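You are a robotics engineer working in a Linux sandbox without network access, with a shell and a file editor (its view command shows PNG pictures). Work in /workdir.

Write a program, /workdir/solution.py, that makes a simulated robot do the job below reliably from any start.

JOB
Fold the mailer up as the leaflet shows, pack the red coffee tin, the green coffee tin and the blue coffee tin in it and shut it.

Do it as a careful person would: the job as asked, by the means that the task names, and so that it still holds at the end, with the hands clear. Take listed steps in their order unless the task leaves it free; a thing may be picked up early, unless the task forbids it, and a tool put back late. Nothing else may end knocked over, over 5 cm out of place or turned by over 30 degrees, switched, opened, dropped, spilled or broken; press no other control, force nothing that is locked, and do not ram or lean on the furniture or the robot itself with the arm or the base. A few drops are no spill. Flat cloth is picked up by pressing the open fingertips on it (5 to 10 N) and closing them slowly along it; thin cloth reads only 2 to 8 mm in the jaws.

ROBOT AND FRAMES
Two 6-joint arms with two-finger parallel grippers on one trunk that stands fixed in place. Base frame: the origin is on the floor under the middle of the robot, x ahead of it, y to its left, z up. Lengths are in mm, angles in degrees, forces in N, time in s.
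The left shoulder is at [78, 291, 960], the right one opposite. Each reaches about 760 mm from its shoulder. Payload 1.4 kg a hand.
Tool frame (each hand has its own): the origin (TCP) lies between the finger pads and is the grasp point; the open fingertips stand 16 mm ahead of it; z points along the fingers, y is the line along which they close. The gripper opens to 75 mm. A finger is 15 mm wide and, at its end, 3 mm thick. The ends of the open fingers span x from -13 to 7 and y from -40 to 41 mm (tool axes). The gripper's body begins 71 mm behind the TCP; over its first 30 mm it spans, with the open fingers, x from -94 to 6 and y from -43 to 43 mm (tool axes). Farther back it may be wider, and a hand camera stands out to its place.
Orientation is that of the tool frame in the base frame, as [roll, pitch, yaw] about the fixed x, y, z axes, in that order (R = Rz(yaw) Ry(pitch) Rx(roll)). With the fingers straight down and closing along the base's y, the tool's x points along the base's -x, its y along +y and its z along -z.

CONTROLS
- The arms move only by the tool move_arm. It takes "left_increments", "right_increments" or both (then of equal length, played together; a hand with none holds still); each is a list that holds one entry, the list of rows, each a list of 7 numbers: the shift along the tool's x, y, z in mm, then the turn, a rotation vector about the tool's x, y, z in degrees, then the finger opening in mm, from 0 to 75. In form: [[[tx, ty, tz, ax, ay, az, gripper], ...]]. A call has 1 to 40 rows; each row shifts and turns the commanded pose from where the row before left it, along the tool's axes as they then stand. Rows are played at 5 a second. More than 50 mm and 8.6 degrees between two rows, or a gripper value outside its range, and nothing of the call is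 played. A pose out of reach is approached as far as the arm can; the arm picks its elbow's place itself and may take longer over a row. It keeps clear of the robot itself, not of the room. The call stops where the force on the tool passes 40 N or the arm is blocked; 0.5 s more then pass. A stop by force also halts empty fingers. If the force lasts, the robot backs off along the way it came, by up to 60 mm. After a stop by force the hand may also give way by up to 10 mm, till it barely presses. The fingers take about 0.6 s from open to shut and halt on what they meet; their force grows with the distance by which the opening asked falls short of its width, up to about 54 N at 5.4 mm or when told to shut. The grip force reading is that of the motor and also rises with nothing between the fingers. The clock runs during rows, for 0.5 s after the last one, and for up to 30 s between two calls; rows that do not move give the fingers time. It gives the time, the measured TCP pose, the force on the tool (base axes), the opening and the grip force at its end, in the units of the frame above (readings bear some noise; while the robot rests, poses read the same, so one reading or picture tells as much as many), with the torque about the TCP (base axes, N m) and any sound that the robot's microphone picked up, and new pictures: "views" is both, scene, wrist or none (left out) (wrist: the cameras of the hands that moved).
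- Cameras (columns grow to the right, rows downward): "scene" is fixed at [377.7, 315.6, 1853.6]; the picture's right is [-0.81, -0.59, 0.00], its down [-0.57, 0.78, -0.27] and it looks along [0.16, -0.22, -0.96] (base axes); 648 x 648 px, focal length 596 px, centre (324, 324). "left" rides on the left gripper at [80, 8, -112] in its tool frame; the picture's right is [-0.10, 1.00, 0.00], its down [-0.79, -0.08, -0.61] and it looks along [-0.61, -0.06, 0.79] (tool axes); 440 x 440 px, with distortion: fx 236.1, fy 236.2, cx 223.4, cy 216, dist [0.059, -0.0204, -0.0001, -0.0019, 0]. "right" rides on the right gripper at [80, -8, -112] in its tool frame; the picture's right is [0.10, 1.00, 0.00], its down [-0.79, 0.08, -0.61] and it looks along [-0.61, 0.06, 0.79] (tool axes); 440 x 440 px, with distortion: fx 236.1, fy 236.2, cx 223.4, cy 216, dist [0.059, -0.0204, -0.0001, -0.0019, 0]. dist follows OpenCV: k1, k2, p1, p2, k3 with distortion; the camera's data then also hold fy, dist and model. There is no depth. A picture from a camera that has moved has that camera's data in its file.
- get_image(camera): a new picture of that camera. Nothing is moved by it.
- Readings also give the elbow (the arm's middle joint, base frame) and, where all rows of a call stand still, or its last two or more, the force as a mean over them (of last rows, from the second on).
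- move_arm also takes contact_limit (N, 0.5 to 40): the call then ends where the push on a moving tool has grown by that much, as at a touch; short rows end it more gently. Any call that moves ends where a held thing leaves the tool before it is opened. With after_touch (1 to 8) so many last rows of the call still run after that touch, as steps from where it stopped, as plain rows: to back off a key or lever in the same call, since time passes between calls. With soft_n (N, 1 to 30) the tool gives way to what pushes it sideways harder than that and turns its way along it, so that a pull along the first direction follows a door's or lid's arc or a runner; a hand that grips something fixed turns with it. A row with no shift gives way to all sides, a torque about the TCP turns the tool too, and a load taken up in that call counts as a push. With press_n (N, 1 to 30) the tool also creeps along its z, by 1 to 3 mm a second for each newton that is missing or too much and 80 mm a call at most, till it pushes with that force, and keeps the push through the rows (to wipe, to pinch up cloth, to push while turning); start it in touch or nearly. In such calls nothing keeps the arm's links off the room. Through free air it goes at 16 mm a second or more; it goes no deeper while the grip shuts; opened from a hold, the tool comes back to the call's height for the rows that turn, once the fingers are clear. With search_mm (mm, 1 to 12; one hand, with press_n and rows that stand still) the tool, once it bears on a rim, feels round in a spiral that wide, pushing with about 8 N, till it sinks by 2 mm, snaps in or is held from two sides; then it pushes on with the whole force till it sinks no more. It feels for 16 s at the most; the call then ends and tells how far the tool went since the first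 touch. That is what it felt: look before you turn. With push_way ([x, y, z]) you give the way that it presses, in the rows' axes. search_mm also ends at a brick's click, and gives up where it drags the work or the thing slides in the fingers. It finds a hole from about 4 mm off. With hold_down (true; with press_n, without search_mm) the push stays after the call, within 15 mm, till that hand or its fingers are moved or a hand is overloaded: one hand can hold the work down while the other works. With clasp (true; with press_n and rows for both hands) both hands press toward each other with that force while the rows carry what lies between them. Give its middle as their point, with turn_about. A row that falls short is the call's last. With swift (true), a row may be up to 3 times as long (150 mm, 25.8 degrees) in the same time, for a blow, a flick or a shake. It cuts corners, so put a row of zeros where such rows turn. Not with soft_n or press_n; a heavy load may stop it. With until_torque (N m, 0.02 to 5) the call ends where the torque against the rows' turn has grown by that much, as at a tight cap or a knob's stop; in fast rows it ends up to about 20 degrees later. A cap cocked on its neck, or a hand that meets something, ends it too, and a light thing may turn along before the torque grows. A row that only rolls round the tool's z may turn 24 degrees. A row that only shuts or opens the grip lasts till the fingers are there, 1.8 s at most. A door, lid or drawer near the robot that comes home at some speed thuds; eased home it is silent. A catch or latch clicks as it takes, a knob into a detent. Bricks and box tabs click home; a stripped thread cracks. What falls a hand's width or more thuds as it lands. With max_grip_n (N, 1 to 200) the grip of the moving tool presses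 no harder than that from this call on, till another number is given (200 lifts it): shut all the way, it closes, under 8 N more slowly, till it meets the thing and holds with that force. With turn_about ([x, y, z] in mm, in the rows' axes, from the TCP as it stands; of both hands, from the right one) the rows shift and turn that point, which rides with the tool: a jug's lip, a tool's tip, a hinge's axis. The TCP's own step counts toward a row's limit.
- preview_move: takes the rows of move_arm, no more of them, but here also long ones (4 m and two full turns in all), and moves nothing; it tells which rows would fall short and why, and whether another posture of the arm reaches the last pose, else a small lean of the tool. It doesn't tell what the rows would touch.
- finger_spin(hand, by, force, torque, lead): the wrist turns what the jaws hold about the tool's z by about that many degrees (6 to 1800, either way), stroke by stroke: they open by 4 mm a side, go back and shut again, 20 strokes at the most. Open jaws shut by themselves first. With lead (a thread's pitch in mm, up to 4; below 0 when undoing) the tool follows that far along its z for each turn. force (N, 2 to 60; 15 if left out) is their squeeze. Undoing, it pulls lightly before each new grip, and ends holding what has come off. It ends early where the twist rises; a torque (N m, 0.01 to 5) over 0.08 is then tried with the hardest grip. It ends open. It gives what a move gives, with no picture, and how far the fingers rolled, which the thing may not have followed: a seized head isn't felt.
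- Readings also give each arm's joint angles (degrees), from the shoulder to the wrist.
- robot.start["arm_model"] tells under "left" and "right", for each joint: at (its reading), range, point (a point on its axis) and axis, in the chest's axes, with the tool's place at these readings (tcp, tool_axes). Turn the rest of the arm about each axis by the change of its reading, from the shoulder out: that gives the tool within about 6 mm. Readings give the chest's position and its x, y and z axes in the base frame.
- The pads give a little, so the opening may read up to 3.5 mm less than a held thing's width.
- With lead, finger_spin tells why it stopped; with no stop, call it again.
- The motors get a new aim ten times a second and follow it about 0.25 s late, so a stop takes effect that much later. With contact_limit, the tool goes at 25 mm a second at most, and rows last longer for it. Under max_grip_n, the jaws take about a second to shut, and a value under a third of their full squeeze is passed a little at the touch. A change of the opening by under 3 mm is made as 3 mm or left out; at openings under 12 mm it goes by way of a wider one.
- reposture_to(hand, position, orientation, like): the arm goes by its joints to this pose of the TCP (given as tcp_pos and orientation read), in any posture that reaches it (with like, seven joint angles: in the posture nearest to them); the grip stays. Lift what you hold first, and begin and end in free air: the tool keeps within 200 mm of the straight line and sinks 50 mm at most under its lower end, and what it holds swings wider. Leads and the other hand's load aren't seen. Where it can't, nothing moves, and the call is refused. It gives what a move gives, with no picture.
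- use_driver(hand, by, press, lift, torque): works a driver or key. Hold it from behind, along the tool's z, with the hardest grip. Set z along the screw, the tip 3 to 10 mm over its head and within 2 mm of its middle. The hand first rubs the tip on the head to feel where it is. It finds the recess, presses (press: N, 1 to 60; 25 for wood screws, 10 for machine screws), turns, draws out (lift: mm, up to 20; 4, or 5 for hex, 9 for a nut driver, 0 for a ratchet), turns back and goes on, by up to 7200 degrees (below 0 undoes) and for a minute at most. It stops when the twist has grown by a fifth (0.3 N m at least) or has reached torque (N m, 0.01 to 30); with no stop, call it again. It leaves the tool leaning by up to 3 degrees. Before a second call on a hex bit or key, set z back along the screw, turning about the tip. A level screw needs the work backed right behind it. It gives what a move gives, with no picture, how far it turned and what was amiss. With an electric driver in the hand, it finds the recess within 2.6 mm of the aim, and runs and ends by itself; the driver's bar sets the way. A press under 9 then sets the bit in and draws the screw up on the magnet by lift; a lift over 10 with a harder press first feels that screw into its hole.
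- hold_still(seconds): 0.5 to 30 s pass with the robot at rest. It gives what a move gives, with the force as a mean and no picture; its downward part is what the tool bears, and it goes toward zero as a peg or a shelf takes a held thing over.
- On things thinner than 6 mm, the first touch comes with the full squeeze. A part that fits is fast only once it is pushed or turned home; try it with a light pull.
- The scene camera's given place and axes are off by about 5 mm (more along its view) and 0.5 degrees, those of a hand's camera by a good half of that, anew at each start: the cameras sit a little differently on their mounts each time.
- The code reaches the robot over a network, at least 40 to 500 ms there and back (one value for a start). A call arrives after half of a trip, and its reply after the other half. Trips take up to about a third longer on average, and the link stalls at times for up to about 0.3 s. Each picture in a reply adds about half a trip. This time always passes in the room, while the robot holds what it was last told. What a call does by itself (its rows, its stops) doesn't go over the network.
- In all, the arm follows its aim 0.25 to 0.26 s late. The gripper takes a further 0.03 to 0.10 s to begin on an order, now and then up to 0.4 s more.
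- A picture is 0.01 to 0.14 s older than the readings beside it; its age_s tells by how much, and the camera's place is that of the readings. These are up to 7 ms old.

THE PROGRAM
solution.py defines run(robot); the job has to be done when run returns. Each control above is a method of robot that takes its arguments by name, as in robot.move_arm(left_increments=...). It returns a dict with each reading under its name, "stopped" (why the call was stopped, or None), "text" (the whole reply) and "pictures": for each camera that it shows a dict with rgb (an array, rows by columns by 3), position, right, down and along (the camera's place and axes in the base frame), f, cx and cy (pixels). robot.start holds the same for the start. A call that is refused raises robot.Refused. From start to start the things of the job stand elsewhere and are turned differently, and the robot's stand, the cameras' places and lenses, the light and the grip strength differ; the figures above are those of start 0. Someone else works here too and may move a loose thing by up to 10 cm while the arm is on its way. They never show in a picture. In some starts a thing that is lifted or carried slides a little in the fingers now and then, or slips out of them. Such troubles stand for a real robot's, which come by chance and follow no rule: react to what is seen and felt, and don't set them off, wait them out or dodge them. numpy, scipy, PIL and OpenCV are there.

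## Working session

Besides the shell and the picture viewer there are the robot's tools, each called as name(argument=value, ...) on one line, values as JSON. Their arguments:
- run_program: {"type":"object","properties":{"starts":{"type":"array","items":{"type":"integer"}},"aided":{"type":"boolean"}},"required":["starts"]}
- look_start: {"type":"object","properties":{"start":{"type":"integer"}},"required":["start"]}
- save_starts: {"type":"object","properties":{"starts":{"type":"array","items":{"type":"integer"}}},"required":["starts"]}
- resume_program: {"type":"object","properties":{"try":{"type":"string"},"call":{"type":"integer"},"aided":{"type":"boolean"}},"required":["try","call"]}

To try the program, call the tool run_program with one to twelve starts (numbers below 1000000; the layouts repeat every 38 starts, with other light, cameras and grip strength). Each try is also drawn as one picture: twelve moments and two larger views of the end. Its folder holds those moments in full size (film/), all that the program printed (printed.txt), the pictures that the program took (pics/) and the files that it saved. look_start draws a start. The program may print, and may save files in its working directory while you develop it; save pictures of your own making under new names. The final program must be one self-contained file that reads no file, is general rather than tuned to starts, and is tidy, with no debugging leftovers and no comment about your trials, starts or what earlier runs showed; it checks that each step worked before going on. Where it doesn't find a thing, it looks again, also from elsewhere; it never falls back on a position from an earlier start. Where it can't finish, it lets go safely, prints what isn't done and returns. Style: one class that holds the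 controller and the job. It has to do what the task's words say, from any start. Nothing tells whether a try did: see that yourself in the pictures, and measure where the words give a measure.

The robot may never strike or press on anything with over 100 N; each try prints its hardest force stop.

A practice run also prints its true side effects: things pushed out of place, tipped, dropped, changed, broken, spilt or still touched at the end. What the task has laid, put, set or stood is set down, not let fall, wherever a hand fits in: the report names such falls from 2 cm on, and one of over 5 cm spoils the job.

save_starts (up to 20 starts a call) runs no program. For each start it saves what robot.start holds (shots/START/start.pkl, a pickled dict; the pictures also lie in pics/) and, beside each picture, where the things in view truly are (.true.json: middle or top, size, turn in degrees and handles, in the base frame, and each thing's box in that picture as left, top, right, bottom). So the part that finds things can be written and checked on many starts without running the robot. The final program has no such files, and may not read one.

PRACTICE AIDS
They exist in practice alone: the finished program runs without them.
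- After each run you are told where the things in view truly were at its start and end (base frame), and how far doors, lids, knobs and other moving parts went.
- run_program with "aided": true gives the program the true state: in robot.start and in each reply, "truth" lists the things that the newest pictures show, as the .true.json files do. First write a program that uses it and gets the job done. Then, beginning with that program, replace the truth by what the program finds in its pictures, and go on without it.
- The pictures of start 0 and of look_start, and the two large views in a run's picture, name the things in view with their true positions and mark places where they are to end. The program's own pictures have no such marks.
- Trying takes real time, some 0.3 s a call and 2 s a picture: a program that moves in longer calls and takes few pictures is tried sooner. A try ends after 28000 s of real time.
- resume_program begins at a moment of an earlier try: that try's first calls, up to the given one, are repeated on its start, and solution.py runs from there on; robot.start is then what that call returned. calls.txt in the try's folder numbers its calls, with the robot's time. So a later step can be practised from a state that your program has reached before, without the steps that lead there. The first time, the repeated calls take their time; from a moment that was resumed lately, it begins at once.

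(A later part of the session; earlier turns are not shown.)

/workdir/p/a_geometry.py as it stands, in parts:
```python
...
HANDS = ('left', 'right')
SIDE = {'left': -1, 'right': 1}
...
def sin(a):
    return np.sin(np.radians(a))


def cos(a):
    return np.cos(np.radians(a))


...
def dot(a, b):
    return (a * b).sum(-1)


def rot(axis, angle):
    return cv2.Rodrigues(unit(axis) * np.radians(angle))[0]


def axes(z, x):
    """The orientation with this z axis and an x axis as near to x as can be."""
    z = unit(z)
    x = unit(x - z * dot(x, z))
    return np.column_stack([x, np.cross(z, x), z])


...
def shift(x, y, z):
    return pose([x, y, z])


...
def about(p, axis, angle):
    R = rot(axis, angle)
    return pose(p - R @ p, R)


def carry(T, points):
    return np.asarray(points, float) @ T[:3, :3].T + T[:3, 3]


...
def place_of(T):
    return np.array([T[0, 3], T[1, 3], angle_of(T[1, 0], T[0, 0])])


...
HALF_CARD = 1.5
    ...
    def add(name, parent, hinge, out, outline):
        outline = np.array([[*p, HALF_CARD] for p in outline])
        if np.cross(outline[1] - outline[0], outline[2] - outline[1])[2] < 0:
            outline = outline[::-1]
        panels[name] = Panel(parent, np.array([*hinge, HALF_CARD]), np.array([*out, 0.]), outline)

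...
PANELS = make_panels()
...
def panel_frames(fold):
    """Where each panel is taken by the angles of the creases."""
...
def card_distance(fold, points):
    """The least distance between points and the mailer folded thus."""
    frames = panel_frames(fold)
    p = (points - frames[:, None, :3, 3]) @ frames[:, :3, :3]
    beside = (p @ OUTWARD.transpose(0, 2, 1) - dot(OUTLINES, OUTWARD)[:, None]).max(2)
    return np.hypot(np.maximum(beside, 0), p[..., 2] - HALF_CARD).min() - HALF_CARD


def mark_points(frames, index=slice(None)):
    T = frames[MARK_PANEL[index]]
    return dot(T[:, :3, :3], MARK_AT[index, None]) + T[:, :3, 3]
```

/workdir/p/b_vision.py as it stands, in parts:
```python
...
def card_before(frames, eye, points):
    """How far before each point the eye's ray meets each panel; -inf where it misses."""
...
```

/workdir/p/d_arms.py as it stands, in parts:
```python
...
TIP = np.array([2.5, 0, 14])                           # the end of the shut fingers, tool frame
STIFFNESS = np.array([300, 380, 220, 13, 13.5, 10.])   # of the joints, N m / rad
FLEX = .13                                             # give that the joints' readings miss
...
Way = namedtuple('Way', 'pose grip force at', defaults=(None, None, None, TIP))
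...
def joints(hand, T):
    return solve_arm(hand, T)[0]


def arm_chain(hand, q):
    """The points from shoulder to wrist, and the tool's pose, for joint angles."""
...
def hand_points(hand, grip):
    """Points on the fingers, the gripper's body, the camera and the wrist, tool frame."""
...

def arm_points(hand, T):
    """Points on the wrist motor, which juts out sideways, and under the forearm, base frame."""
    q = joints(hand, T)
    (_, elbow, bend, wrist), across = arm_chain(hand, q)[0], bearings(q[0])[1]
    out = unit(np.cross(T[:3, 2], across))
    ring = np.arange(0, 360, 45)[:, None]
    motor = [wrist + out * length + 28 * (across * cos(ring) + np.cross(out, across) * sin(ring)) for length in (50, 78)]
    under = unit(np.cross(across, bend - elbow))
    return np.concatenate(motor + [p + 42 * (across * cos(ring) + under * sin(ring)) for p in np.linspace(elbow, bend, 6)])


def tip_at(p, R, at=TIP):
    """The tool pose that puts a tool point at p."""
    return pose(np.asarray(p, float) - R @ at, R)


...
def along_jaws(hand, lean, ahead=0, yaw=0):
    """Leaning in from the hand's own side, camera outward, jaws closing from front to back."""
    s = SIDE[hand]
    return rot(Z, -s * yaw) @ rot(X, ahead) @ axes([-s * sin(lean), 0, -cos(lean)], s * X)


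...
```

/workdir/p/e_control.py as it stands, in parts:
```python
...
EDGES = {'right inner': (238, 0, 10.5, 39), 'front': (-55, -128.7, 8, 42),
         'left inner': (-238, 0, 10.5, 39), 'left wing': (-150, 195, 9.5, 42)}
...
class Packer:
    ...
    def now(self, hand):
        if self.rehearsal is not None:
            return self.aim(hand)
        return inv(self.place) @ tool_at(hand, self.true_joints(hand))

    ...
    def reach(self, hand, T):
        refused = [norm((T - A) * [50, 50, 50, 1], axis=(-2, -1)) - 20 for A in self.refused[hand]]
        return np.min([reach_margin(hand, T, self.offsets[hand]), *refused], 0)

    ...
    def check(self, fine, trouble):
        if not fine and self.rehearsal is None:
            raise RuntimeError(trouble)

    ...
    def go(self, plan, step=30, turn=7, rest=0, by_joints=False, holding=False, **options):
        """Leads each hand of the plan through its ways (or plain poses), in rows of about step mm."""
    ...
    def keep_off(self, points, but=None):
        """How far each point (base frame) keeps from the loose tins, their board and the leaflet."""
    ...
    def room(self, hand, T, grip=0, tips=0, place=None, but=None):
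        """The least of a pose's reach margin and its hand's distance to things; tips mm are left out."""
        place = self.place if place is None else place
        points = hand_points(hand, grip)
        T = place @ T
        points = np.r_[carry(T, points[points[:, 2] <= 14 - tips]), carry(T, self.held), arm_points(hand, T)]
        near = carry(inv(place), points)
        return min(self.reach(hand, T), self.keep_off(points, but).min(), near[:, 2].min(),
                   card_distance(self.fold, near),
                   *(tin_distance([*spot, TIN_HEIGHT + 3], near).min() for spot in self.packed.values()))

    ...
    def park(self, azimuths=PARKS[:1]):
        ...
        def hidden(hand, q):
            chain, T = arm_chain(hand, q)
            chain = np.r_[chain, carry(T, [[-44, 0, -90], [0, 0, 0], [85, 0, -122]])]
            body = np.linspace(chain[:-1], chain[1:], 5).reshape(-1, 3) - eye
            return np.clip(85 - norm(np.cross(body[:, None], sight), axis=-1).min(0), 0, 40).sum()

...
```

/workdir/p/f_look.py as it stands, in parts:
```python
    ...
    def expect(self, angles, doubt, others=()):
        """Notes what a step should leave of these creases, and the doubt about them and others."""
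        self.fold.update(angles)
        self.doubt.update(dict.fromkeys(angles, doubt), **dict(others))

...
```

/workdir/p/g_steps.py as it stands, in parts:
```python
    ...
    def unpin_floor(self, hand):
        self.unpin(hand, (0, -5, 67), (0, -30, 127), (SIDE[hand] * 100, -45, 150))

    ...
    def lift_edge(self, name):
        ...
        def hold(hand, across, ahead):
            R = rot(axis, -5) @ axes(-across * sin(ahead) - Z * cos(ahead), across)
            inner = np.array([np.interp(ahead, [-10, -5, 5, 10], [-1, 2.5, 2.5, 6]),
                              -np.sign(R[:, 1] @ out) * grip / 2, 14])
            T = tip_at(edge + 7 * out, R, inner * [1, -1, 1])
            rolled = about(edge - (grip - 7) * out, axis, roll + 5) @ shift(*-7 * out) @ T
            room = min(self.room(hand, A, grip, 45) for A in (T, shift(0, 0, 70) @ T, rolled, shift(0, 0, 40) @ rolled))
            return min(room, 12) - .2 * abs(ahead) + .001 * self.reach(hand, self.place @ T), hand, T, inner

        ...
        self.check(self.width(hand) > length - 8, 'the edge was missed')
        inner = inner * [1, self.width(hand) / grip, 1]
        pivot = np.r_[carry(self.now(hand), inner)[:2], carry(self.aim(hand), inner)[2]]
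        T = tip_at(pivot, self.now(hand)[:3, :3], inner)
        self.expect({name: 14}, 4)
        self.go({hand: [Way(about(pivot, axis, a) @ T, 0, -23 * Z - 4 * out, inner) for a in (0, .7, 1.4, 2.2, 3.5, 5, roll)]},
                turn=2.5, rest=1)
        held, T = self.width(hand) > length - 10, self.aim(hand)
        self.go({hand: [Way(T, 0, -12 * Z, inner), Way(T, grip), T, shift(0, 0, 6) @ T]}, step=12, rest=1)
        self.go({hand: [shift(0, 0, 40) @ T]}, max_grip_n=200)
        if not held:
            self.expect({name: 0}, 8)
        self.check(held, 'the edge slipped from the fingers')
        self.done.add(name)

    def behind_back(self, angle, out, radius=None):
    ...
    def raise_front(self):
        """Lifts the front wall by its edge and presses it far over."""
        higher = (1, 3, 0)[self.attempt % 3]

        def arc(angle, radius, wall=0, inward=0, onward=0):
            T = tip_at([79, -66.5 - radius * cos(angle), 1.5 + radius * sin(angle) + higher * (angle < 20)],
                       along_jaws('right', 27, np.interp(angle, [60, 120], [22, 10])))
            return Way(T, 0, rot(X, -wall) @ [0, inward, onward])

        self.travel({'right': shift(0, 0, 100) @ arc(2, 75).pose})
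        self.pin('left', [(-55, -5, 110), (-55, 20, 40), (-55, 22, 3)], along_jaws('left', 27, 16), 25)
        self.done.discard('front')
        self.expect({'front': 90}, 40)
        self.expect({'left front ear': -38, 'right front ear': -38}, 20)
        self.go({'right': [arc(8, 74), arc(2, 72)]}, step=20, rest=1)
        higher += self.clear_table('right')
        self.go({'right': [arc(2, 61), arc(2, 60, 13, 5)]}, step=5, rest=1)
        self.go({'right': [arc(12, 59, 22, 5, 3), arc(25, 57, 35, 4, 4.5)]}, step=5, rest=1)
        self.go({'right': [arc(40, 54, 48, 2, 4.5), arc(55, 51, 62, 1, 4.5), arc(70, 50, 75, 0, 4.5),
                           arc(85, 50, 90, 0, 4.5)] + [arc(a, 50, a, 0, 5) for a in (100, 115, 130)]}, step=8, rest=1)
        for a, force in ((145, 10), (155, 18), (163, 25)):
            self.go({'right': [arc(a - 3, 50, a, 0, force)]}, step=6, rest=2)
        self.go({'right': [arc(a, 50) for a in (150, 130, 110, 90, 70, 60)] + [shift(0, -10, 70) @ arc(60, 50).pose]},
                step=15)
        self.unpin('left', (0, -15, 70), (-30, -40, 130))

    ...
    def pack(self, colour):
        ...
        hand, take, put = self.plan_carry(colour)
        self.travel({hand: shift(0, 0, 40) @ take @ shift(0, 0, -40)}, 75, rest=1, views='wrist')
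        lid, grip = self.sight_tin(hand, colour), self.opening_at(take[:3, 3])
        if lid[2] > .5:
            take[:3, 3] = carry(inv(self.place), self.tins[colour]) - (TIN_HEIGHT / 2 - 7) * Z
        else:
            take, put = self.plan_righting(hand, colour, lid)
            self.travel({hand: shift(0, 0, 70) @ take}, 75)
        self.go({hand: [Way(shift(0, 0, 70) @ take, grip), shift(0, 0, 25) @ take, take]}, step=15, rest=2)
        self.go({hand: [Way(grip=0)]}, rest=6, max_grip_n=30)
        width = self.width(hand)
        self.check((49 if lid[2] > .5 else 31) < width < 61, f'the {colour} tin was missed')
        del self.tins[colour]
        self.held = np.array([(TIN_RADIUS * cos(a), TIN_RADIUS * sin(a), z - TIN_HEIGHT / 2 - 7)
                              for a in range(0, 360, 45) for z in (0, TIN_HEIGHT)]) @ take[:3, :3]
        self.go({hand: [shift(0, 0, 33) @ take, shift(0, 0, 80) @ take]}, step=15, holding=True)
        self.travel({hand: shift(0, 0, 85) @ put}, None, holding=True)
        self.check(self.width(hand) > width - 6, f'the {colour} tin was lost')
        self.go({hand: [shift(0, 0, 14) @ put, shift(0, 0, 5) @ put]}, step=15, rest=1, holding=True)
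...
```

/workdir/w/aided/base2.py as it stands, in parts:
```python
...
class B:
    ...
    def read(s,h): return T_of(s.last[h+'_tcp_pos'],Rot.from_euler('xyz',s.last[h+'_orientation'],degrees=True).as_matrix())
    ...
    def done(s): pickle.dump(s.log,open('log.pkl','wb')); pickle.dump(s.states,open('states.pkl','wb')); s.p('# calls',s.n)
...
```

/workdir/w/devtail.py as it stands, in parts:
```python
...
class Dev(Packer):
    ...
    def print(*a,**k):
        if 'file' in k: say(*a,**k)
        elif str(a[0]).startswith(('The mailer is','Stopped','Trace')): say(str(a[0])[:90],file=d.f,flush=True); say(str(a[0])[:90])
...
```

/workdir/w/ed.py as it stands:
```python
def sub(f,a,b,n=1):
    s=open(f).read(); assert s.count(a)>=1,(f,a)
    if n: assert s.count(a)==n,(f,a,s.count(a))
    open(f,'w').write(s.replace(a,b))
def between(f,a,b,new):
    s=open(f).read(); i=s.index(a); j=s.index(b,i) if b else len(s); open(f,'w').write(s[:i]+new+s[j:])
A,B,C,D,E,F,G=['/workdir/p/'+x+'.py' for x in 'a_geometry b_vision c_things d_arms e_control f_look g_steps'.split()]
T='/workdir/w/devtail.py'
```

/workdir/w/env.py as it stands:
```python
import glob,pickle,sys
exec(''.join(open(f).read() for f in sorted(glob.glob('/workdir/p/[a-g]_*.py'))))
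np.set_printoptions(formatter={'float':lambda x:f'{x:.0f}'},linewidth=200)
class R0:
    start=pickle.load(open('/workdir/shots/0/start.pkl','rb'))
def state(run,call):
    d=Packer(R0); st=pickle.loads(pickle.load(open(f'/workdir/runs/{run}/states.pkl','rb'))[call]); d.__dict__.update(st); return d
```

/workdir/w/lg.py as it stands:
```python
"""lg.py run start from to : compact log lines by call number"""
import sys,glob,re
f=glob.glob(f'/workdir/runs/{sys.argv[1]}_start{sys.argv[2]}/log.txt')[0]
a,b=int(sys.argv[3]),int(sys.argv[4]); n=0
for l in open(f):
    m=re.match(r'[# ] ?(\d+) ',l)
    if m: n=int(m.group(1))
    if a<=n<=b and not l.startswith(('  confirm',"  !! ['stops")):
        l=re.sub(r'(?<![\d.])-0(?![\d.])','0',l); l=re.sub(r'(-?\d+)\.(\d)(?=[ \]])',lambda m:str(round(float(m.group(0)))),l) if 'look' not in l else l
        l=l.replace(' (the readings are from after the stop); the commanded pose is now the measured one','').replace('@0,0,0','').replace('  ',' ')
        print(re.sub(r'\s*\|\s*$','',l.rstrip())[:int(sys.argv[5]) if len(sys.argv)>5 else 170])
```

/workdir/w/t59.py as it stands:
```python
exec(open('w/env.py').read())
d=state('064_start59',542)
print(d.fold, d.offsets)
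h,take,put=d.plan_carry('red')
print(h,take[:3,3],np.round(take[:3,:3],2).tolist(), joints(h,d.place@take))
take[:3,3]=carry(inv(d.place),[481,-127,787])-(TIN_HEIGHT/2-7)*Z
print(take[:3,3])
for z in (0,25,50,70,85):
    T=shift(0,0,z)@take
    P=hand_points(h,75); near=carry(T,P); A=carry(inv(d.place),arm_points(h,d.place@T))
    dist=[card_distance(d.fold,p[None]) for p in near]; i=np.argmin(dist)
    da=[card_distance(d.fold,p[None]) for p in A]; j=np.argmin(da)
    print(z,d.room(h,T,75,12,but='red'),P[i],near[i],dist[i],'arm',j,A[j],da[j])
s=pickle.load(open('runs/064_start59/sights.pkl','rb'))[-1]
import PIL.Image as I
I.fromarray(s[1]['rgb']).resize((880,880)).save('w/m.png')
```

```bash
cd /workdir && cat > w/le4.py <<'E'
exec(open('w/env.py').read())
for r,c,att in (('064_start59',114,1),('064_start59',131,2),('064_start59',148,3),('064_start54',66,0),('064_start54',83,1),('064_start54',119,3),('064_start39',69,0),('064_start41',66,0)):
    try: d=state(r,c)
    except KeyError: print(r,c,'none'); continue
    name='front'; d.attempt=att
    panel, (*edge, beyond, roll) = PANELS[name], EDGES[name]
    out, axis = panel.out, np.cross(panel.out, Z)
    edge = np.array([*edge, 0.]) + (0, 9, -9)[att % 3] * axis
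    grip = dot(edge - panel.hinge, out) + beyond - 2 * (att % 2)
    print(r,c,place_of(d.place))
    for hand in HANDS:
      for across in (axis,-axis):
        o=[]
        for ahead in (-10,-5,0,5,10):
            R = rot(axis, -5) @ axes(-across * sin(ahead) - Z * cos(ahead), across)
            inner = np.array([np.interp(ahead, [-10, -5, 5, 10], [-1, 2.5, 2.5, 6]), -np.sign(R[:, 1] @ out) * grip / 2, 14])
            T = tip_at(edge + 7 * out, R, inner * [1, -1, 1])
            rolled = about(edge - (grip - 7) * out, axis, roll + 5) @ shift(*-7 * out) @ T
            As=(T, shift(0, 0, 70) @ T, rolled, shift(0, 0, 40) @ rolled)
            o.append(str(np.array([d.reach(hand,d.place@A) for A in As]))+f'{min(d.room(hand,A,grip,45) for A in As):.0f}')
        print('  ',hand,across[0],*o)
E
python3 w/le4.py
```

```text
064_start59 114 [379 193 -95]
   left -1.0 [28 31 20 2]2 [27 32 20 2]2 [26 34 20 2]2 [25 37 20 2]2 [25 37 19 1]1
   left 1.0 [31 36 23 5]5 [31 36 22 4]4 [30 36 21 3]3 [30 36 20 2]2 [30 36 18 -0]-0
   right -1.0 [-137 -137 -93 -93]-137 [-139 -139 -94 -95]-139 [-141 -141 -115 -116]-141 [-144 -144 -135 -136]-144 [-147 -147 -151 -153]-153
   right 1.0 [-151 -158 -226 -226]-226 [-134 -141 -212 -213]-213 [-113 -121 -194 -195]-195 [-91 -100 -175 -176]-176 [-73 -82 -158 -160]-160
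064_start59 131 [374 192 -94]
   left -1.0 [24 27 18 1]1 [23 28 20 2]2 [22 30 21 3]3 [21 33 22 4]4 [20 33 22 4]4
   left 1.0 [25 30 28 10]10 [25 30 26 8]8 [25 30 24 5]5 [25 30 21 3]3 [25 31 18 -0]-0
   right -1.0 [-134 -134 -88 -88]-134 [-136 -136 -79 -79]-136 [-138 -138 -97 -99]-138 [-141 -141 -117 -118]-141 [-144 -144 -133 -134]-144
   right 1.0 [-130 -136 -207 -207]-207 [-112 -120 -193 -194]-194 [-91 -99 -175 -177]-177 [-69 -78 -156 -158]-158 [-51 -60 -140 -142]-142
064_start59 148 [369 189 -94]
   left -1.0 [19 22 23 5]5 [18 24 24 6]6 [17 26 25 7]7 [16 28 26 7]7 [15 27 26 7]7
   left 1.0 [19 25 31 13]13 [19 25 29 11]11 [19 25 27 9]9 [19 25 25 6]6 [19 26 22 4]4
   right -1.0 [-135 -135 -89 -89]-135 [-136 -136 -80 -80]-136 [-139 -139 -99 -101]-139 [-142 -142 -119 -120]-142 [-145 -145 -135 -137]-145
   right 1.0 [-133 -139 -209 -210]-210 [-115 -123 -195 -196]-196 [-94 -102 -177 -179]-179 [-73 -82 -159 -160]-160 [-54 -64 -142 -144]-144
064_start54 66 [374 139 -98]
   left -1.0 [30 33 15 -1]-1 [30 36 18 1]1 [30 39 20 3]3 [30 43 22 4]4 [30 44 23 6]6
   left 1.0 [44 49 31 13]13 [43 49 28 10]10 [42 48 25 7]7 [41 46 21 3]3 [41 45 17 -0]-0
   right -1.0 [-130 -130 -81 -81]-130 [-132 -132 -72 -72]-132 [-135 -135 -65 -65]-135 [-137 -137 -80 -81]-137 [-140 -140 -96 -98]-140
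   right 1.0 [-97 -104 -170 -171]-171 [-80 -87 -156 -157]-157 [-58 -67 -138 -140]-140 [-37 -46 -119 -121]-121 [-18 -28 -103 -105]-105
064_start54 83 [371 138 -98]
   left -1.0 [27 31 19 3]3 [27 33 21 4]4 [27 37 24 6]6 [28 41 25 8]8 [28 41 26 9]9
   left 1.0 [41 46 33 16]16 [40 46 31 13]13 [39 45 28 10]10 [38 43 25 7]7 [37 43 21 3]3
   right -1.0 [-131 -131 -83 -83]-131 [-133 -133 -74 -74]-133 [-135 -135 -66 -66]-135 [-138 -138 -85 -86]-138 [-141 -141 -101 -103]-141
   right 1.0 [-103 -110 -176 -176]-176 [-86 -94 -162 -163]-163 [-64 -73 -144 -145]-145 [-43 -52 -125 -126]-126 [-24 -34 -108 -110]-110
064_start54 119 [366 138 -97]
   left -1.0 [21 25 20 4]4 [21 28 23 6]6 [21 32 26 8]8 [21 34 28 10]10 [21 35 30 12]12
   left 1.0 [34 39 38 20]19 [33 39 35 17]17 [32 38 31 13]13 [31 37 27 9]9 [30 36 23 5]5
   right -1.0 [-129 -129 -80 -80]-129 [-131 -131 -71 -71]-131 [-134 -134 -64 -64]-134 [-137 -137 -74 -76]-137 [-140 -140 -90 -92]-140
   right 1.0 [-91 -98 -164 -165]-165 [-73 -81 -150 -151]-151 [-52 -61 -132 -134]-134 [-30 -40 -114 -116]-116 [-12 -22 -97 -99]-99
064_start39 69 [349 203 -90]
   left -1.0 [17 21 54 35]17 [17 22 56 37]17 [17 23 57 38]17 [17 23 59 39]17 [17 24 59 39]17
   left 1.0 [19 22 65 45]19 [18 24 63 43]18 [18 27 60 40]18 [17 27 57 38]17 [16 27 54 34]16
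   right -1.0 [-119 -119 -72 -72]-119 [-121 -121 -84 -85]-121 [-124 -124 -104 -105]-124 [-127 -127 -123 -124]-127 [-130 -130 -139 -140]-140
   right 1.0 [-129 -135 -211 -211]-211 [-112 -119 -197 -199]-199 [-91 -99 -180 -182]-182 [-69 -78 -162 -164]-164 [-51 -60 -146 -148]-148
064_start41 66 none
```

```bash
cd /workdir && cat > w/t41.py <<'E'
exec(open('w/env.py').read())
for r,c in (('064_start41',174),('064_start74',167),('064_start41',183)):
    d=state(r,c); R=along_jaws('left',27,16); print(r,{k:round(float(v)) for k,v in d.fold.items() if abs(v)>1})
    for p in [(-55, -5, 110), (-55,8,75), (-55, 20, 40), (-55, 22, 3)]:
        T=tip_at(p,R); P=hand_points('left',0); near=carry(T,P); A=carry(inv(d.place),arm_points('left',d.place@T))
        dist=[card_distance(d.fold,x[None]) if y[2]<-20 else 99 for x,y in zip(near,P)]; i=np.argmin(dist)
        da=[card_distance(d.fold,x[None]) for x in A]; j=np.argmin(da)
        ch=carry(inv(d.place),arm_chain('left',joints('left',d.place@T))[0])
        print(p,joints('left',d.place@T),'hand',P[i],near[i],round(dist[i]),'arm',j,A[j],round(da[j]),'chain',*ch[1:])
E
python3 w/t41.py; sed -n 175,180p runs/064_start41/calls.txt;  sed -n 168,173p runs/064_start74/calls.txt; grep -c "blocked" runs/06[0-4]*/log.txt runs/05[5-9]*/log.txt | grep -v ":0"; ls runs/064_start41/film runs/064_start74/film
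```

```text
064_start41 {'front': 18, 'back': 94, 'left back ear': -35, 'left inner': 16, 'left wing': 25, 'right back ear': -34, 'right inner': 14}
(-55, -5, 110) [-5 -0 135 20 -20 69] hand [6 43 -71] [-97 16 193] 37 arm 14 [-67 22 291] 51 chain [-180 -286 484] [-106 -84 352] [-96 -55 285]
(-55, 8, 75) [-4 8 137 12 -20 70] hand [6 43 -71] [-97 29 158] 24 arm 14 [-68 36 256] 16 chain [-168 -251 482] [-105 -71 317] [-96 -42 250]
(-55, 20, 40) [-3 16 137 3 -21 71] hand [6 43 -101] [-110 34 149] 14 arm 15 [-89 51 228] 0 chain [-157 -215 473] [-105 -58 283] [-96 -30 215]
(-55, 22, 3) [-3 24 138 -6 -21 71] hand [6 43 -101] [-110 36 112] 15 arm 15 [-89 53 191] 0 chain [-146 -182 461] [-105 -56 246] [-96 -28 178]
064_start74 {'front': 19, 'back': 93, 'left back ear': -35, 'left inner': 15, 'left wing': 22, 'right back ear': -33, 'right inner': 13}
(-55, -5, 110) [-2 -1 136 21 -21 72] hand [6 43 -71] [-97 16 193] 39 arm 14 [-70 24 290] 50 chain [-170 -288 484] [-104 -83 353] [-96 -55 285]
(-55, 8, 75) [-1 7 137 12 -21 73] hand [6 43 -71] [-97 29 158] 26 arm 14 [-71 37 255] 16 chain [-160 -253 482] [-104 -70 318] [-96 -42 250]
(-55, 20, 40) [-1 16 137 4 -22 73] hand [6 43 -71] [-97 41 123] 16 arm 15 [-92 52 227] 1 chain [-149 -216 474] [-104 -58 283] [-96 -30 215]
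(-55, 22, 3) [-1 24 139 -5 -22 73] hand [6 43 -71] [-97 43 86] 16 arm 15 [-92 54 190] 1 chain [-140 -182 462] [-103 -56 246] [-96 -28 178]
064_start41 {'front': 18, 'back': 87, 'left back ear': -35, 'left inner': 16, 'left wing': 23, 'right back ear': -34, 'right inner': 14}
(-55, -5, 110) [-5 -0 135 20 -20 69] hand [6 43 -71] [-97 16 193] 54 arm 14 [-67 22 291] 67 chain [-180 -286 484] [-106 -84 352] [-96 -55 285]
(-55, 8, 75) [-4 8 137 12 -20 70] hand [6 43 -71] [-97 29 158] 39 arm 14 [-68 36 256] 39 chain [-168 -251 482] [-105 -71 317] [-96 -42 250]
(-55, 20, 40) [-3 16 137 3 -21 71] hand [6 43 -71] [-97 41 123] 27 arm 15 [-89 51 228] 22 chain [-157 -215 473] [-105 -58 283] [-96 -30 215]
(-55, 22, 3) [-3 24 138 -6 -21 71] hand [6 43 -71] [-97 43 86] 24 arm 15 [-89 53 191] 19 chain [-146 -182 461] [-105 -56 246] [-96 -28 178]
175 480.2 s move_arm
176 485.5 s move_arm
177 485.6 s get_image
178 487.4 s move_arm
179 489.9 s move_arm
180 497.4 s move_arm
168 441.1 s move_arm
169 446.1 s move_arm
170 446.2 s get_image
171 447.8 s move_arm
172 450.2 s move_arm
173 457.1 s move_arm
runs/064_start41/log.txt:2
runs/064_start74/log.txt:2
runs/064_start41/film:
00_0s.png
01_987s.png
02_1101s.png
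03_1265s.png
04_1318s.png
05_1366s.png
06_1382s.png
07_1441s.png
08_1450s.png
09_1466s.png
10_1472s.png
11_1489s.png

runs/064_start74/film:
00_0s.png
01_960s.png
02_1093s.png
03_1272s.png
04_1323s.png
05_1342s.png
06_1384s.png
07_1418s.png
08_1429s.png
09_1439s.png
10_1448s.png
11_1461s.png
```

```bash
cd /workdir && cat > w/t42.py <<'E'
exec(open('w/env.py').read())
for r,c in (('064_start41',351),('064_start66',351),('064_start68',377),('064_start74',353)):
    d=state(r,c); R=along_jaws('left',33,15)
    for p in [(-50,5,3),(-50,0,70),(-50,-25,130),(-100,-32,141),(-150,-40,153)]:
        T=d.place@tip_at(p,R); print(r,p,joints('left',T)-d.offsets['left'],round(float(d.reach('left',T))))
    print(d.refused['left'][-1][:3,3], joints('left',d.refused['left'][-1])-d.offsets['left'])
m=R0.start['arm_model']['left']
print([ (j['range']) for j in m['joints']] if 'joints' in m else m)
E
python3 w/t42.py
```

```text
064_start41 (-50, 5, 3) [0 26 135 1 -33 86] 96
064_start41 (-50, 0, 70) [0 12 132 17 -33 86] 96
064_start41 (-50, -25, 130) [-0 -1 131 32 -33 86] 78
064_start41 (-100, -32, 141) [11 -2 128 42 -36 99] 29
064_start41 (-150, -40, 153) [22 -0 123 53 -37 112] 4
[360 343 914] [25 -3 129 46 -47 117]
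064_start66 (-50, 5, 3) [2 21 145 -7 -33 81] 91
064_start66 (-50, 0, 70) [2 5 142 13 -33 81] 100
064_start66 (-50, -25, 130) [1 -10 139 30 -33 80] 79
064_start66 (-100, -32, 141) [14 -12 137 41 -37 95] 31
064_start66 (-150, -40, 153) [27 -10 132 54 -38 111] 8
[323 348 913] [31 -11 136 46 -50 118]
064_start68 (-50, 5, 3) [2 14 159 -13 -29 73] 47
064_start68 (-50, 0, 70) [2 -8 155 13 -29 73] 55
064_start68 (-50, -25, 130) [-0 -26 150 34 -28 70] 58
064_start68 (-100, -32, 141) [17 -29 148 48 -34 89] 26
064_start68 (-150, -40, 153) [36 -26 143 63 -37 111] -1
[255 347 908] [39 -28 147 58 -46 115]
064_start74 (-50, 5, 3) [1 13 159 -17 -27 74] 48
064_start74 (-50, 0, 70) [0 -8 155 8 -27 73] 61
064_start74 (-50, -25, 130) [-2 -26 150 29 -26 71] 71
064_start74 (-100, -32, 141) [15 -29 148 43 -32 89] 26
064_start74 (-150, -40, 153) [34 -26 143 58 -35 112] 3
[259 348 911] [38 -28 147 53 -45 117]
{'at': [27.95, 10.78, 0.0, 85.54, 83.62, 90.07, 27.8], 'range': [[-148.0, 173.0], [-88.0, 118.0], [0.0, 0.0], [2.0, 175.0], [-88.0, 88.0], [2.0, 178.0], [-118.0, 118.0]], 'point': [[60.0, 300.0, -40.9], [77.7, 290.6, 0.0], [77.7, 290.6, 0.0], [121.3, 267.5, 259.3], [342.2, 150.3, 292.0], [377.2, 131.7, 218.1], [342.4, 150.3, 182.7]], 'axis': [[0.0, 0.0, -1.0], [0.4686, 0.8834, 0.0], [0.0, 0.0, 0.0], [0.4686, 0.8834, 0.0], [0.4686, 0.8834, 0.0], [0.8834, -0.4686, 0.0011], [-0.0016, -0.0006, 1.0]], 'slides': [False, False, False, False, False, False, False], 'tcp': [298.6, 150.5, 51.6], 'tool_axes': [[-1.0, 0.0025, -0.0016], [0.0025, 1.0, 0.0006], [0.0016, 0.0006, -1.0]]}
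```

```bash
cd /workdir && python3 w/lg.py 064 39 500 560 170 | grep -v "slide\|hold_front\|release"; echo; python3 w/lg.py 064 50 192 236 170 | grep -v "pin:"; echo; python3 w/lg.py 064 64 335 372 170 | grep -v "pin:"
```

```text
 500 pack:28 r [-8 7 16] e [-2 -1 1] F [2 -2 2] w68 | @-1,2,-2
 501 pack:29 r [-7 8 88] e [0 0 -2] F [-2 2 -2] w68 | @-1,2,-2
# 505 look t=1403 [342 97 -91] moved [-0.9 3.3 -1.0] agree 0.71/155 | @0,-2,-1 cpu 1
#  tins {} {'red': array([-57, -20]), 'blue': array([-11, 10]), 'green': array([50, -14])} [(array([-56, -22, 21]), 0), (array([52, -15, 21]), 0), (array([-9.7, 8.1, 21])
== fold the left wing
 station [370 100 -85]
# 515 look t=1429 [361 98 -85] moved [0.9 -9.0 -0.1] agree 0.74/157 | @0,-1,0 cpu 1
 522 fold_wing:22 l [-127 65 129] e [0 -3 -3] F [-1 2 -1] w50 | @0,-2,0
 523 fold_wing:23 l [-126 66 130] e [1 -2 -2] F [0 0 0] w3 | @0,-2,0 LWG=0
 524 fold_wing:25 l [-107 41 132] e [0 1 0] F [-1 1 2] w3 | @0,-2,0 LWG=69
 525 fold_wing:26 l [-53 71 138] e [4 6 10] F [-1 -3 0] w31 | @0,-1,0 BW=87 L=-7 LWG=172
 526 fold_wing:31 l [-103 -29 153] e [0 2 -1] F [1 2 0] w31 | @0,-1,0 LIW=99 LWG=91
# 532 look t=1481 [361 98 -85] moved [0.8 0.1 -0.1] agree 0.63/127 0.61/120 0.75/157 0.77/154 | @0,-1,0 WRONG LWG:37/91 L:-2/-7 cpu 1
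== fold the left wing
 539 fold_wing:22 l [-119 53 132] e [2 1 -1] F [-1 3 0] w50 | @1,-1,0
 540 fold_wing:23 l [-120 53 131] e [1 1 -1] F [0 0 0] w0 | @1,-1,0
 !! check: the wing was missed
 541 let_go:13 l [-154 27 206] e [0 -1 -3] F [2 -1 -2] w0 | @1,-1,0 L=-1
 542 let_go:13 r [85 -65 129] e [-1 2 -2] F [-1 -1 -2] w23 | @2,-1,0 RIW=98
# 546 look t=1519 [361 96 -85] moved [1.1 -0.6 0.3] agree 0.78/159 | @1,-1,-1 cpu 2
== fold the right wing
 553 fold_wing:22 r [127 68 134] e [-1 -2 2] F [0 0 0] w50 | @-3,-2,0
 554 fold_wing:23 r [127 69 133] e [-1 -1 1] F [0 0 0] w3 | @-3,-2,0
 555 fold_wing:25 r [108 43 135] e [0 1 2] F [3 -5 4] w3 | @-3,-2,0 RWG=68
 556 fold_wing:26 r [53 73 135] e [-3 6 7] F [2 -3 1] w31 | @-4,-1,0 BW=87 L=-8 RWG=172
 557 fold_wing:31 r [102 -30 154] e [-1 0 0] F [-1 1 0] w31 | @-4,-1,0 RWG=91

 192 raise_front:18 r [82 -29 41] e [3 6 1] F [1 -5 2] w0 | @0,5,2 FW=131
 193 raise_front:21 r [82 -22 34] e [3 5 2] F [3 -7 11] w0 | @0,5,2 FW=142 LFE=-13 RFE=-13
 194 raise_front:21 r [82 -17 26] e [3 5 1] F [2 -8 18] w0 | @0,5,2 FW=152 LFE=-44 RFE=-44
 195 raise_front:21 r [80 -13 18] e [2 7 0] F [0 -5 23] w0 | @0,5,2 FW=161 LFE=-79 RFE=-79
 196 raise_front:22 r [77 -101 114] e [-2 0 -1] F [0 0 -1] w0 | @0,5,2 FW=90 LFE=-39 RFE=-39
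# 202 look t=542 [424 136 -79] moved [0.1 4.2 2.3] agree 0.75/279 |  cpu 6
== fold the right back ear
 208 fold_ear:20 r [122 137 24] e [2 -1 0] F [1 -4 1] w0 | @0,1,0
 209 fold_ear:21 r [63 55 23] e [-1 -3 0] F [1 -4 2] w0 | @0,1,0 BW=82 RBE=171
 210 fold_ear:22 r [177 21 93] e [0 0 0] F [-1 3 -1] w0 | @0,1,0 RBE=88
# 216 look t=586 [425 136 -80] moved [0.7 0.7 -0.1] agree 0.75/277 | @0,1,0 WRONG RBE:-60/88 cpu 5
== fold the right back ear
 222 fold_ear:20 r [121 138 25] e [0 0 1] F [1 -3 1] w0 | @0,1,0
 223 fold_ear:21 r [63 54 22] e [-1 -3 -1] F [0 -2 2] w0 | @0,1,0 RBE=170
 224 fold_ear:22 r [177 22 92] e [0 1 -1] F [-1 3 -2] w0 | @0,1,0 RBE=92
# 230 look t=630 [426 135 -80] moved [0.3 0.2 0.0] agree 0.76/282 |  cpu 6
== fold the right front ear
 236 fold_ear:20 r [122 -137 26] e [2 1 2] F [0 0 2] w0

# 339 look t=948 [381 177 -86] moved [3.1 0.3 -0.5] agree 0.83/239 | @-1,0,0 cpu 5
 345 square_wall:10 r [206 1 109] e [1 1 -1] F [0 -2 0] w0 | @-1,3,2 BW=84
# 355 look t=999 [384 177 -84] moved [-0.2 3.6 1.7] agree 0.82/239 | @-1,0,0 cpu 5
== square the back wall
 361 square_wall:10 r [205 1 111] e [0 1 1] F [0 4 -1] w0 | @-1,0,0 BW=92
# 371 look t=1050 [384 177 -84] moved [0.7 0.3 0.0] agree 0.82/243 | @-1,-1,0 cpu 5
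== square the front wall
```

```bash
cd /workdir && cat > w/e14.py <<'E'
exec(open('w/ed.py').read())
sub(E,'''        near = carry(inv(place), points)
        return min(self.reach(hand, T), self.keep_off(points, but).min(), near[:, 2].min(),
                   card_distance(self.fold, near),
''','''        near, core = carry(inv(place), points), carry(inv(place) @ T, CORE)
        through = card_before(panel_frames(self.fold), core, near[:len(own)]).max()
        return min(self.reach(hand, T), self.keep_off(points, but).min(), near[:, 2].min(),
                   card_distance(self.fold, near), max(-through, -6),
''')
sub(E,'''        points = hand_points(hand, grip)
        T = place @ T
        points = np.r_[carry(T, points[points[:, 2] <= 14 - tips]), carry(T, self.held), arm_points(hand, T)]
''','''        T, own = place @ T, hand_points(hand, grip)
        own = own[own[:, 2] <= TIP[2] - tips]
        points = np.r_[carry(T, own), carry(T, self.held), arm_points(hand, T)]
''')
sub(D,'''STIFFNESS =''','''CORE = np.array([-44, 0, -90])                         # the middle of the gripper's body
STIFFNESS =''')
sub(E,"carry(T, [[-44, 0, -90], [0, 0, 0], [85, 0, -122]])","carry(T, [CORE, TIP, [85, 0, -122]])")
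sub(G,'''take]}, step=15, rest=2)
''','''take]}, step=15, rest=2)
        self.check(norm((self.now(hand) - take)[:3, 3]) < 13, f'the hand is held up over the {colour} tin')
''')
sub(G,"min(room, 12) - .2 * abs(ahead)","min(room, 8) - .8 * abs(ahead)")
sub(G,'''        self.go({hand: [Way(T, 0, -12 * Z, inner), Way(T, grip), T, shift(0, 0, 6) @ T]}, step=12, rest=1)
        self.go({hand: [shift(0, 0, 40) @ T]}, max_grip_n=200)
        if not held:
            self.expect({name: 0}, 8)
        self.check(held, 'the edge slipped from the fingers')
        self.done.add(name)
''','''        if held:
            self.done.add(name)
        else:
            self.expect({name: 0}, 8)
        self.go({hand: [Way(T, 0, -12 * Z, inner), Way(T, grip), T, shift(0, 0, 6) @ T]}, step=12, rest=1)
        self.go({hand: [shift(0, 0, 40) @ T]}, max_grip_n=200)
        self.check(held, 'the edge slipped from the fingers')
''')
sub(G,"[(-55, -5, 110), (-55, 20, 40), (-55, 22, 3)]","[(-55, -15, 110), (-55, -15, 30), (-55, 22, 3)]")
sub(G,"(SIDE[hand] * 100, -45, 150))","(SIDE[hand] * 50, -40, 150))")
E
python3 w/e14.py && python3 w/t59.py && cat w/mock2.py | head -70
```

```text
{'front': 89.3, 'back': 89.3, 'lid': np.float64(0.055794934455816854), 'tuck': 0.0, 'left front ear': 90, 'left back ear': 90, 'left wall': 90, 'left top': 81, 'left inner': 98, 'left wing': 0.0, 'right front ear': 90, 'right back ear': 90, 'right wall': 90, 'right top': 81, 'right inner': 98, 'right wing': 0.0} {'left': array([-0, -0, 0, -5, -4, 1]), 'right': array([-1, 1, -0, -1, -1, -1])}
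right [188 88 36] [[0.91, -0.03, -0.42], [-0.02, -1.0, 0.01], [-0.42, 0.0, -0.91]] [20 47 86 38 23 -66]
[199 89 36]
0 18.76948313813392 [-90 43 -49] [138 48 118] 18.76948313813391 arm 7 [194 132 193] 75.15445328244972
25 19.05056470212659 [-90 43 -49] [138 48 143] 19.050564702126582 arm 7 [194 132 218] 87.92387368636321
50 19.33164626611926 [-90 43 -49] [138 48 168] 19.331646266119254 arm 0 [187 126 263] 104.70509910317237
70 20.6962348891386 [-68 43 -42] [154 47 172] 20.696234889138534 arm 0 [187 126 283] 106.39330415693166
85 23.796446646955722 [-55 43 -35] [163 47 175] 23.796446646955694 arm 7 [194 132 278] 113.32536314634457
"""Offline dry run of the real program: perfect tracking, no physics, looks replaced by what is expected."""
import sys,pickle,json,time,glob
exec(''.join(open(f).read() for f in sorted(glob.glob('/workdir/p/[a-g]_*.py'))))
np.set_printoptions(formatter={'float':lambda x:f'{x:.0f}'})
class Mock:
    class Refused(Exception): pass
    def __init__(s,st): s.start=st; s.st=dict(st); s.calls=0; s.wide=None
    def move_arm(s,**kw):
        s.st=dict(s.st,heard='click'); s.calls+=1
        for h in HANDS:
            if h+'_increments' not in kw: continue
            p=np.array(s.st[h+'_tcp_pos']); R=Rotation.from_euler('xyz',s.st[h+'_orientation'],degrees=True)
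            rows=kw[h+'_increments'][0]; assert 1<=len(rows)<=40
            for r in rows:
                assert norm(r[:3])<=50 and norm(r[3:6])<=8.6 and 0<=r[6]<=75,r
                p=p+R.apply(r[:3]); R=R*Rotation.from_rotvec(r[3:6],degrees=True)
                T=pose(p,R.as_matrix()); s.note(h,T,r[6])
            s.st[h+'_tcp_pos']=p; s.st[h+'_orientation']=R.as_euler('xyz',degrees=True)
            g=kw.get('max_grip_n'); s.wide=s.wide if g is None else {11:62,12:62,25:10,36:2,28:10,14:10,30:53,20:2,200:None}[g]
            s.st[h+'_grip_width']=max(rows[-1][6],s.wide or 0)
        s.st['time_s']+=len(rows)*.2+.7
        return s.st
    def reposture_to(s,**kw): return s.st
class Dry(Packer):
    def calibrate(s):
        t=json.load(open(f'/workdir/shots/{s.n}/pics/000_scene.true.json'))['things']
        m=[x for x in t if x['name']=='mailer'][0]; s.place=on_table(*m['centre'][:2],m['yaw']); s.nearest=m['centre'][0]-70
        s.picture=with_layers(s.robot.start['pictures']['scene']); s.find_tins(s.picture,s.camera); s.leaflet=pickle.load(open('/workdir/w/leaf.pkl','rb'))[s.n] if 0 else find_leaflet(s.picture,s.camera)
        if len(s.tins)<3:
            P=np.array([x['centre'] for x in t if x['name']=='coffee tin'],float); print('  tins',len(s.tins),len(P))
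            if len(P)==3:
                s.tins={c:np.r_[p[:2],787] for c,p in zip(COLOURS,P)}; _,_,(al,ac)=np.linalg.svd(P[:,:2]-P[:,:2].mean(0)); s.board=np.array([P[:,:2].mean(0)+a*al+b*ac for a,b in((145,55),(145,-55),(-145,-55),(-145,55))])
        s.park()
    def look(s): s.park(); s.doubt={}; s.maybe=[]
    def confirm(s): pass
    def sight_tin(s,h,c): return Z
    def drag(s,moves):
        n=s.name; s.name='drag'; super().drag(moves); s.name=n; return moves[-1]
    def plan_carry(s,c):
        h,take,put=super().plan_carry(c); s.cur=c; ins=s.in_mailer(put[:3,3])
        s.out.append(f'{c}:{h[0]}{np.degrees(np.arccos(-take[2,2])):.0f}'+('' if ins else '>table'))
        s.staged=None if ins else (c,carry(s.place,put[:3,3]+[0,0,12.5]))
        return h,take,put
    def pack(s,c):
        super().pack(c); s.cur=None
        if s.staged: s.tins[c]=s.staged[1]
    def see_to(s,name,act):
        s.name=name; super().see_to(name,act)
        if name in s.stages and (m:=s.margin)<8: s.out.append(f'<{name}:{m:.0f}>')
    def choose_station(s,name):
        st=super().choose_station(name)
        if name in s.stages: s.margin=s.stage_margins(name,place_of(s.place)[None])[0]
        if st is not None: s.out.append(f'[{name[:14]}: {st}]'.replace(' the ',' '))
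        return st
def one(n):
    t0=time.time(); r=Mock(pickle.load(open(f'/workdir/shots/{n}/start.pkl','rb'))); d=Dry(r); d.n=n; d.out=[]; d.cur=None; d.name='cal'; worst={}
    def note(h,T,g):
        P=hand_points(h,round(g)); P=np.r_[carry(T,P),arm_points(h,T)]
        for k,v in(('reach',reach_margin(h,T,0)),('off',d.keep_off(P,d.cur).min())):
            if v<5 and v<worst.get((d.name,h[0],k),99): worst[d.name,h[0],k]=v
    r.note=note; d.work()
    print(n,f'calls {r.calls} t {r.st["time_s"]:.0f} cpu {time.time()-t0:.0f}',*d.out); 
    if worst: print('     ',*[f'{a}/{b}/{c}:{v:.0f};' for (a,b,c),v in worst.items()])
for n in sys.argv[1:]: one(int(n))
```

```bash
cd /workdir && cat > w/e14b.py <<'E'
exec(open('w/ed.py').read())
sub(E,'''        near, core = carry(inv(place), points), carry(inv(place) @ T, CORE)
        through = card_before(panel_frames(self.fold), core, near[:len(own)]).max()
        return min(self.reach(hand, T), self.keep_off(points, but).min(), near[:, 2].min(),
                   card_distance(self.fold, near), max(-through, -6),
''','''        near, edges = carry(inv(place), points), carry(inv(T) @ place, mark_points(panel_frames(self.fold)))
        return min(self.reach(hand, T), self.keep_off(points, but).min(), near[:, 2].min(),
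                   card_distance(self.fold, near), body_distance(edges).min() - HALF_CARD,
''')
sub(D,'''def arm_points(hand, T):''','''def body_distance(points):
    """How far points (tool frame) lie outside the gripper's body; below 0 inside it."""
    beyond = abs(points - CORE) - [50, 43, 15]
    return norm(np.maximum(beyond, 0), axis=-1) + np.minimum(beyond.max(-1), 0)


def arm_points(hand, T):''')
sub(D,"CORE = np.array([-44, 0, -90]) ","CORE = np.array([-44, 0, -86]) ")
E
python3 w/e14b.py && python3 w/t59.py; (python3 w/mock2.py 21 0 3 8 16 26 > w/mk_a.txt 2>&1 & python3 w/mock2.py 27 28 30 1 17 36 > w/mk_b.txt 2>&1; wait); cat w/mk_a.txt w/mk_b.txt
```

```text
{'front': 89.3, 'back': 89.3, 'lid': np.float64(0.055794934455816854), 'tuck': 0.0, 'left front ear': 90, 'left back ear': 90, 'left wall': 90, 'left top': 81, 'left inner': 98, 'left wing': 0.0, 'right front ear': 90, 'right back ear': 90, 'right wall': 90, 'right top': 81, 'right inner': 98, 'right wing': 0.0} {'left': array([-0, -0, 0, -5, -4, 1]), 'right': array([-1, 1, -0, -1, -1, -1])}
right [188 88 36] [[-0.51, -0.85, 0.14], [-0.82, 0.52, 0.22], [-0.26, 0.0, -0.97]] [24 49 80 41 -12 54]
[199 89 36]
0 10.478696193669622 [6 43 -101] [146 84 132] 14.708586098228913 arm 7 [160 129 196] 66.85868484391601
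25 10.829117184908457 [6 43 -101] [146 84 157] 14.427504534236242 arm 0 [154 123 241] 77.06837600353069
50 14.573395284182027 [6 43 -101] [146 84 182] 18.445114889367442 arm 7 [160 129 246] 85.78833659908075
70 20.07437724095783 [7 43 -70] [149 90 171] 20.655090392415076 arm 7 [160 129 266] 94.60502410141429
85 24.096074119619953 [7 43 -56] [151 93 173] 24.09607411961994 arm 0 [154 123 301] 99.9406431998381
  tins 2 3
The mailer is folded, packed and shut.
21 calls 332 t 1066 cpu 50 [lift right: [350 210 -95]] [raise back: [360 200 -60]] [raise fron: [430 220 -85]] [fold left : [440 210 -75]] [square bac: [370 220 -85]] [lock left : [370 100 -85]] red:r20 green:r0 blue:r10 [shut lid: [360 60 -70]]
      crease the back wall/l/reach:-5; fold the left back ear/l/reach:3; lock the left side/r/off:0;
The mailer is folded, packed and shut.
0 calls 328 t 1043 cpu 42 [lift front: [400 220 -75]] [raise fron: [420 220 -80]] [fold left : [380 30 -100]] [square bac: [380 0 -100]] red:r40>table red:r15 green:r25 blue:r35 [fold tuck : [380 60 -80]]
      drag/r/reach:-8; raise the front wall/r/reach:-8;
The mailer is folded, packed and shut.
3 calls 322 t 1034 cpu 43 [lift right: [400 210 -75]] [raise fron: [420 230 -80]] [fold left : [440 190 -75]] [square bac: [370 220 -85]] [lock left : [380 80 -90]] red:r20 green:r0 blue:r35
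      lock the left side/r/off:0;
The mailer is folded, packed and shut.
8 calls 322 t 1031 cpu 43 [lift right: [400 210 -75]] [raise fron: [430 220 -85]] [fold left : [450 200 -75]] [square bac: [360 220 -85]] [lock left : [390 70 -90]] red:r20 green:r0 blue:r10
      drag/r/reach:4; raise the front wall/r/reach:4; fold the left back ear/l/reach:3;
The mailer is folded, packed and shut.
16 calls 322 t 1036 cpu 43 [lift right: [360 130 -90]] [raise fron: [430 200 -85]] [fold left : [440 190 -75]] [square bac: [370 200 -85]] [pack red t: [390 50 -85]] red:r20 green:r0 blue:r0
      lift the right inner edge/l/off:0; raise the back wall/r/reach:-1;
  tins 2 3
The mailer is folded, packed and shut.
26 calls 324 t 1037 cpu 43 [lift front: [400 220 -75]] [raise fron: [420 220 -80]] [fold left : [410 130 -85]] [square bac: [370 210 -85]] [lock left : [410 20 -85]] red:r25 green:r0 blue:r25
      drag/r/reach:-8; raise the front wall/r/reach:-8;
The mailer is folded, packed and shut.
27 calls 324 t 1040 cpu 55 [lift front: [390 220 -75]] [raise fron: [440 170 -105]] [fold right: [380 130 -105]] [fold right: [410 60 -95]] [square bac: [390 100 -110]] [lock right: [390 70 -85]] red:r35 green:r30 blue:r5
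      pack the blue tin/r/reach:5;
The mailer is folded, packed and shut.
28 calls 325 t 1049 cpu 45 [lift front: [400 220 -75]] [raise fron: [430 250 -85]] [fold left : [430 200 -75]] [square bac: [370 220 -85]] [lock right: [330 230 -80]] [lock left : [370 90 -85]] red:r20 green:r25 blue:r10
      lock the left side/r/off:0;
  tins 1 3
The mailer is folded, packed and shut.
30 calls 344 t 1109 cpu 57 [lift front: [350 210 -105]] [raise back: [360 210 -60]] [raise fron: [430 230 -80]] [fold right: [360 260 -75]] [fold left : [430 200 -75]] [square bac: [330 230 -80]] [square fro: [380 210 -85]] [lock left : [370 100 -85]] red:r20 green:r0 blue:r10 [shut lid: [370 60 -80]]
      crease the back wall/l/reach:-4; lock the left side/r/off:0;
The mailer is folded, packed and shut.
1 calls 338 t 1081 cpu 47 [raise back: [380 260 -65]] [raise fron: [420 260 -80]] [fold right: [350 280 -75]] [fold left : [370 50 -100]] [lock right: [350 80 -90]] red:r15 green:r30 blue:r40>table blue:r35 [fold left : [380 80 -90]]
      crease the back wall/r/off:0;
The mailer is folded, packed and shut.
17 calls 331 t 1075 cpu 49 [lift right: [400 260 -70]] [raise back: [390 240 -65]] [fold right: [390 260 -80]] [fold left : [340 0 -110]] [square fro: [380 170 -95]] [lock left : [370 80 -90]] red:r35 green:r20 blue:r35 [shut lid: [380 80 -90]]
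  tins 1 3
The mailer is folded, packed and shut.
36 calls 351 t 1118 cpu 54 [lift front: [350 270 -105]] [raise back: [360 220 -60]] [raise fron: [430 240 -80]] [fold right: [350 280 -75]] [fold left : [430 200 -75]] [square bac: [330 240 -80]] [square fro: [380 200 -85]] [lock right: [350 210 -85]] [lock left : [390 70 -90]] red:r20 green:r0 blue:r35
      crease the back wall/l/reach:-4;
```

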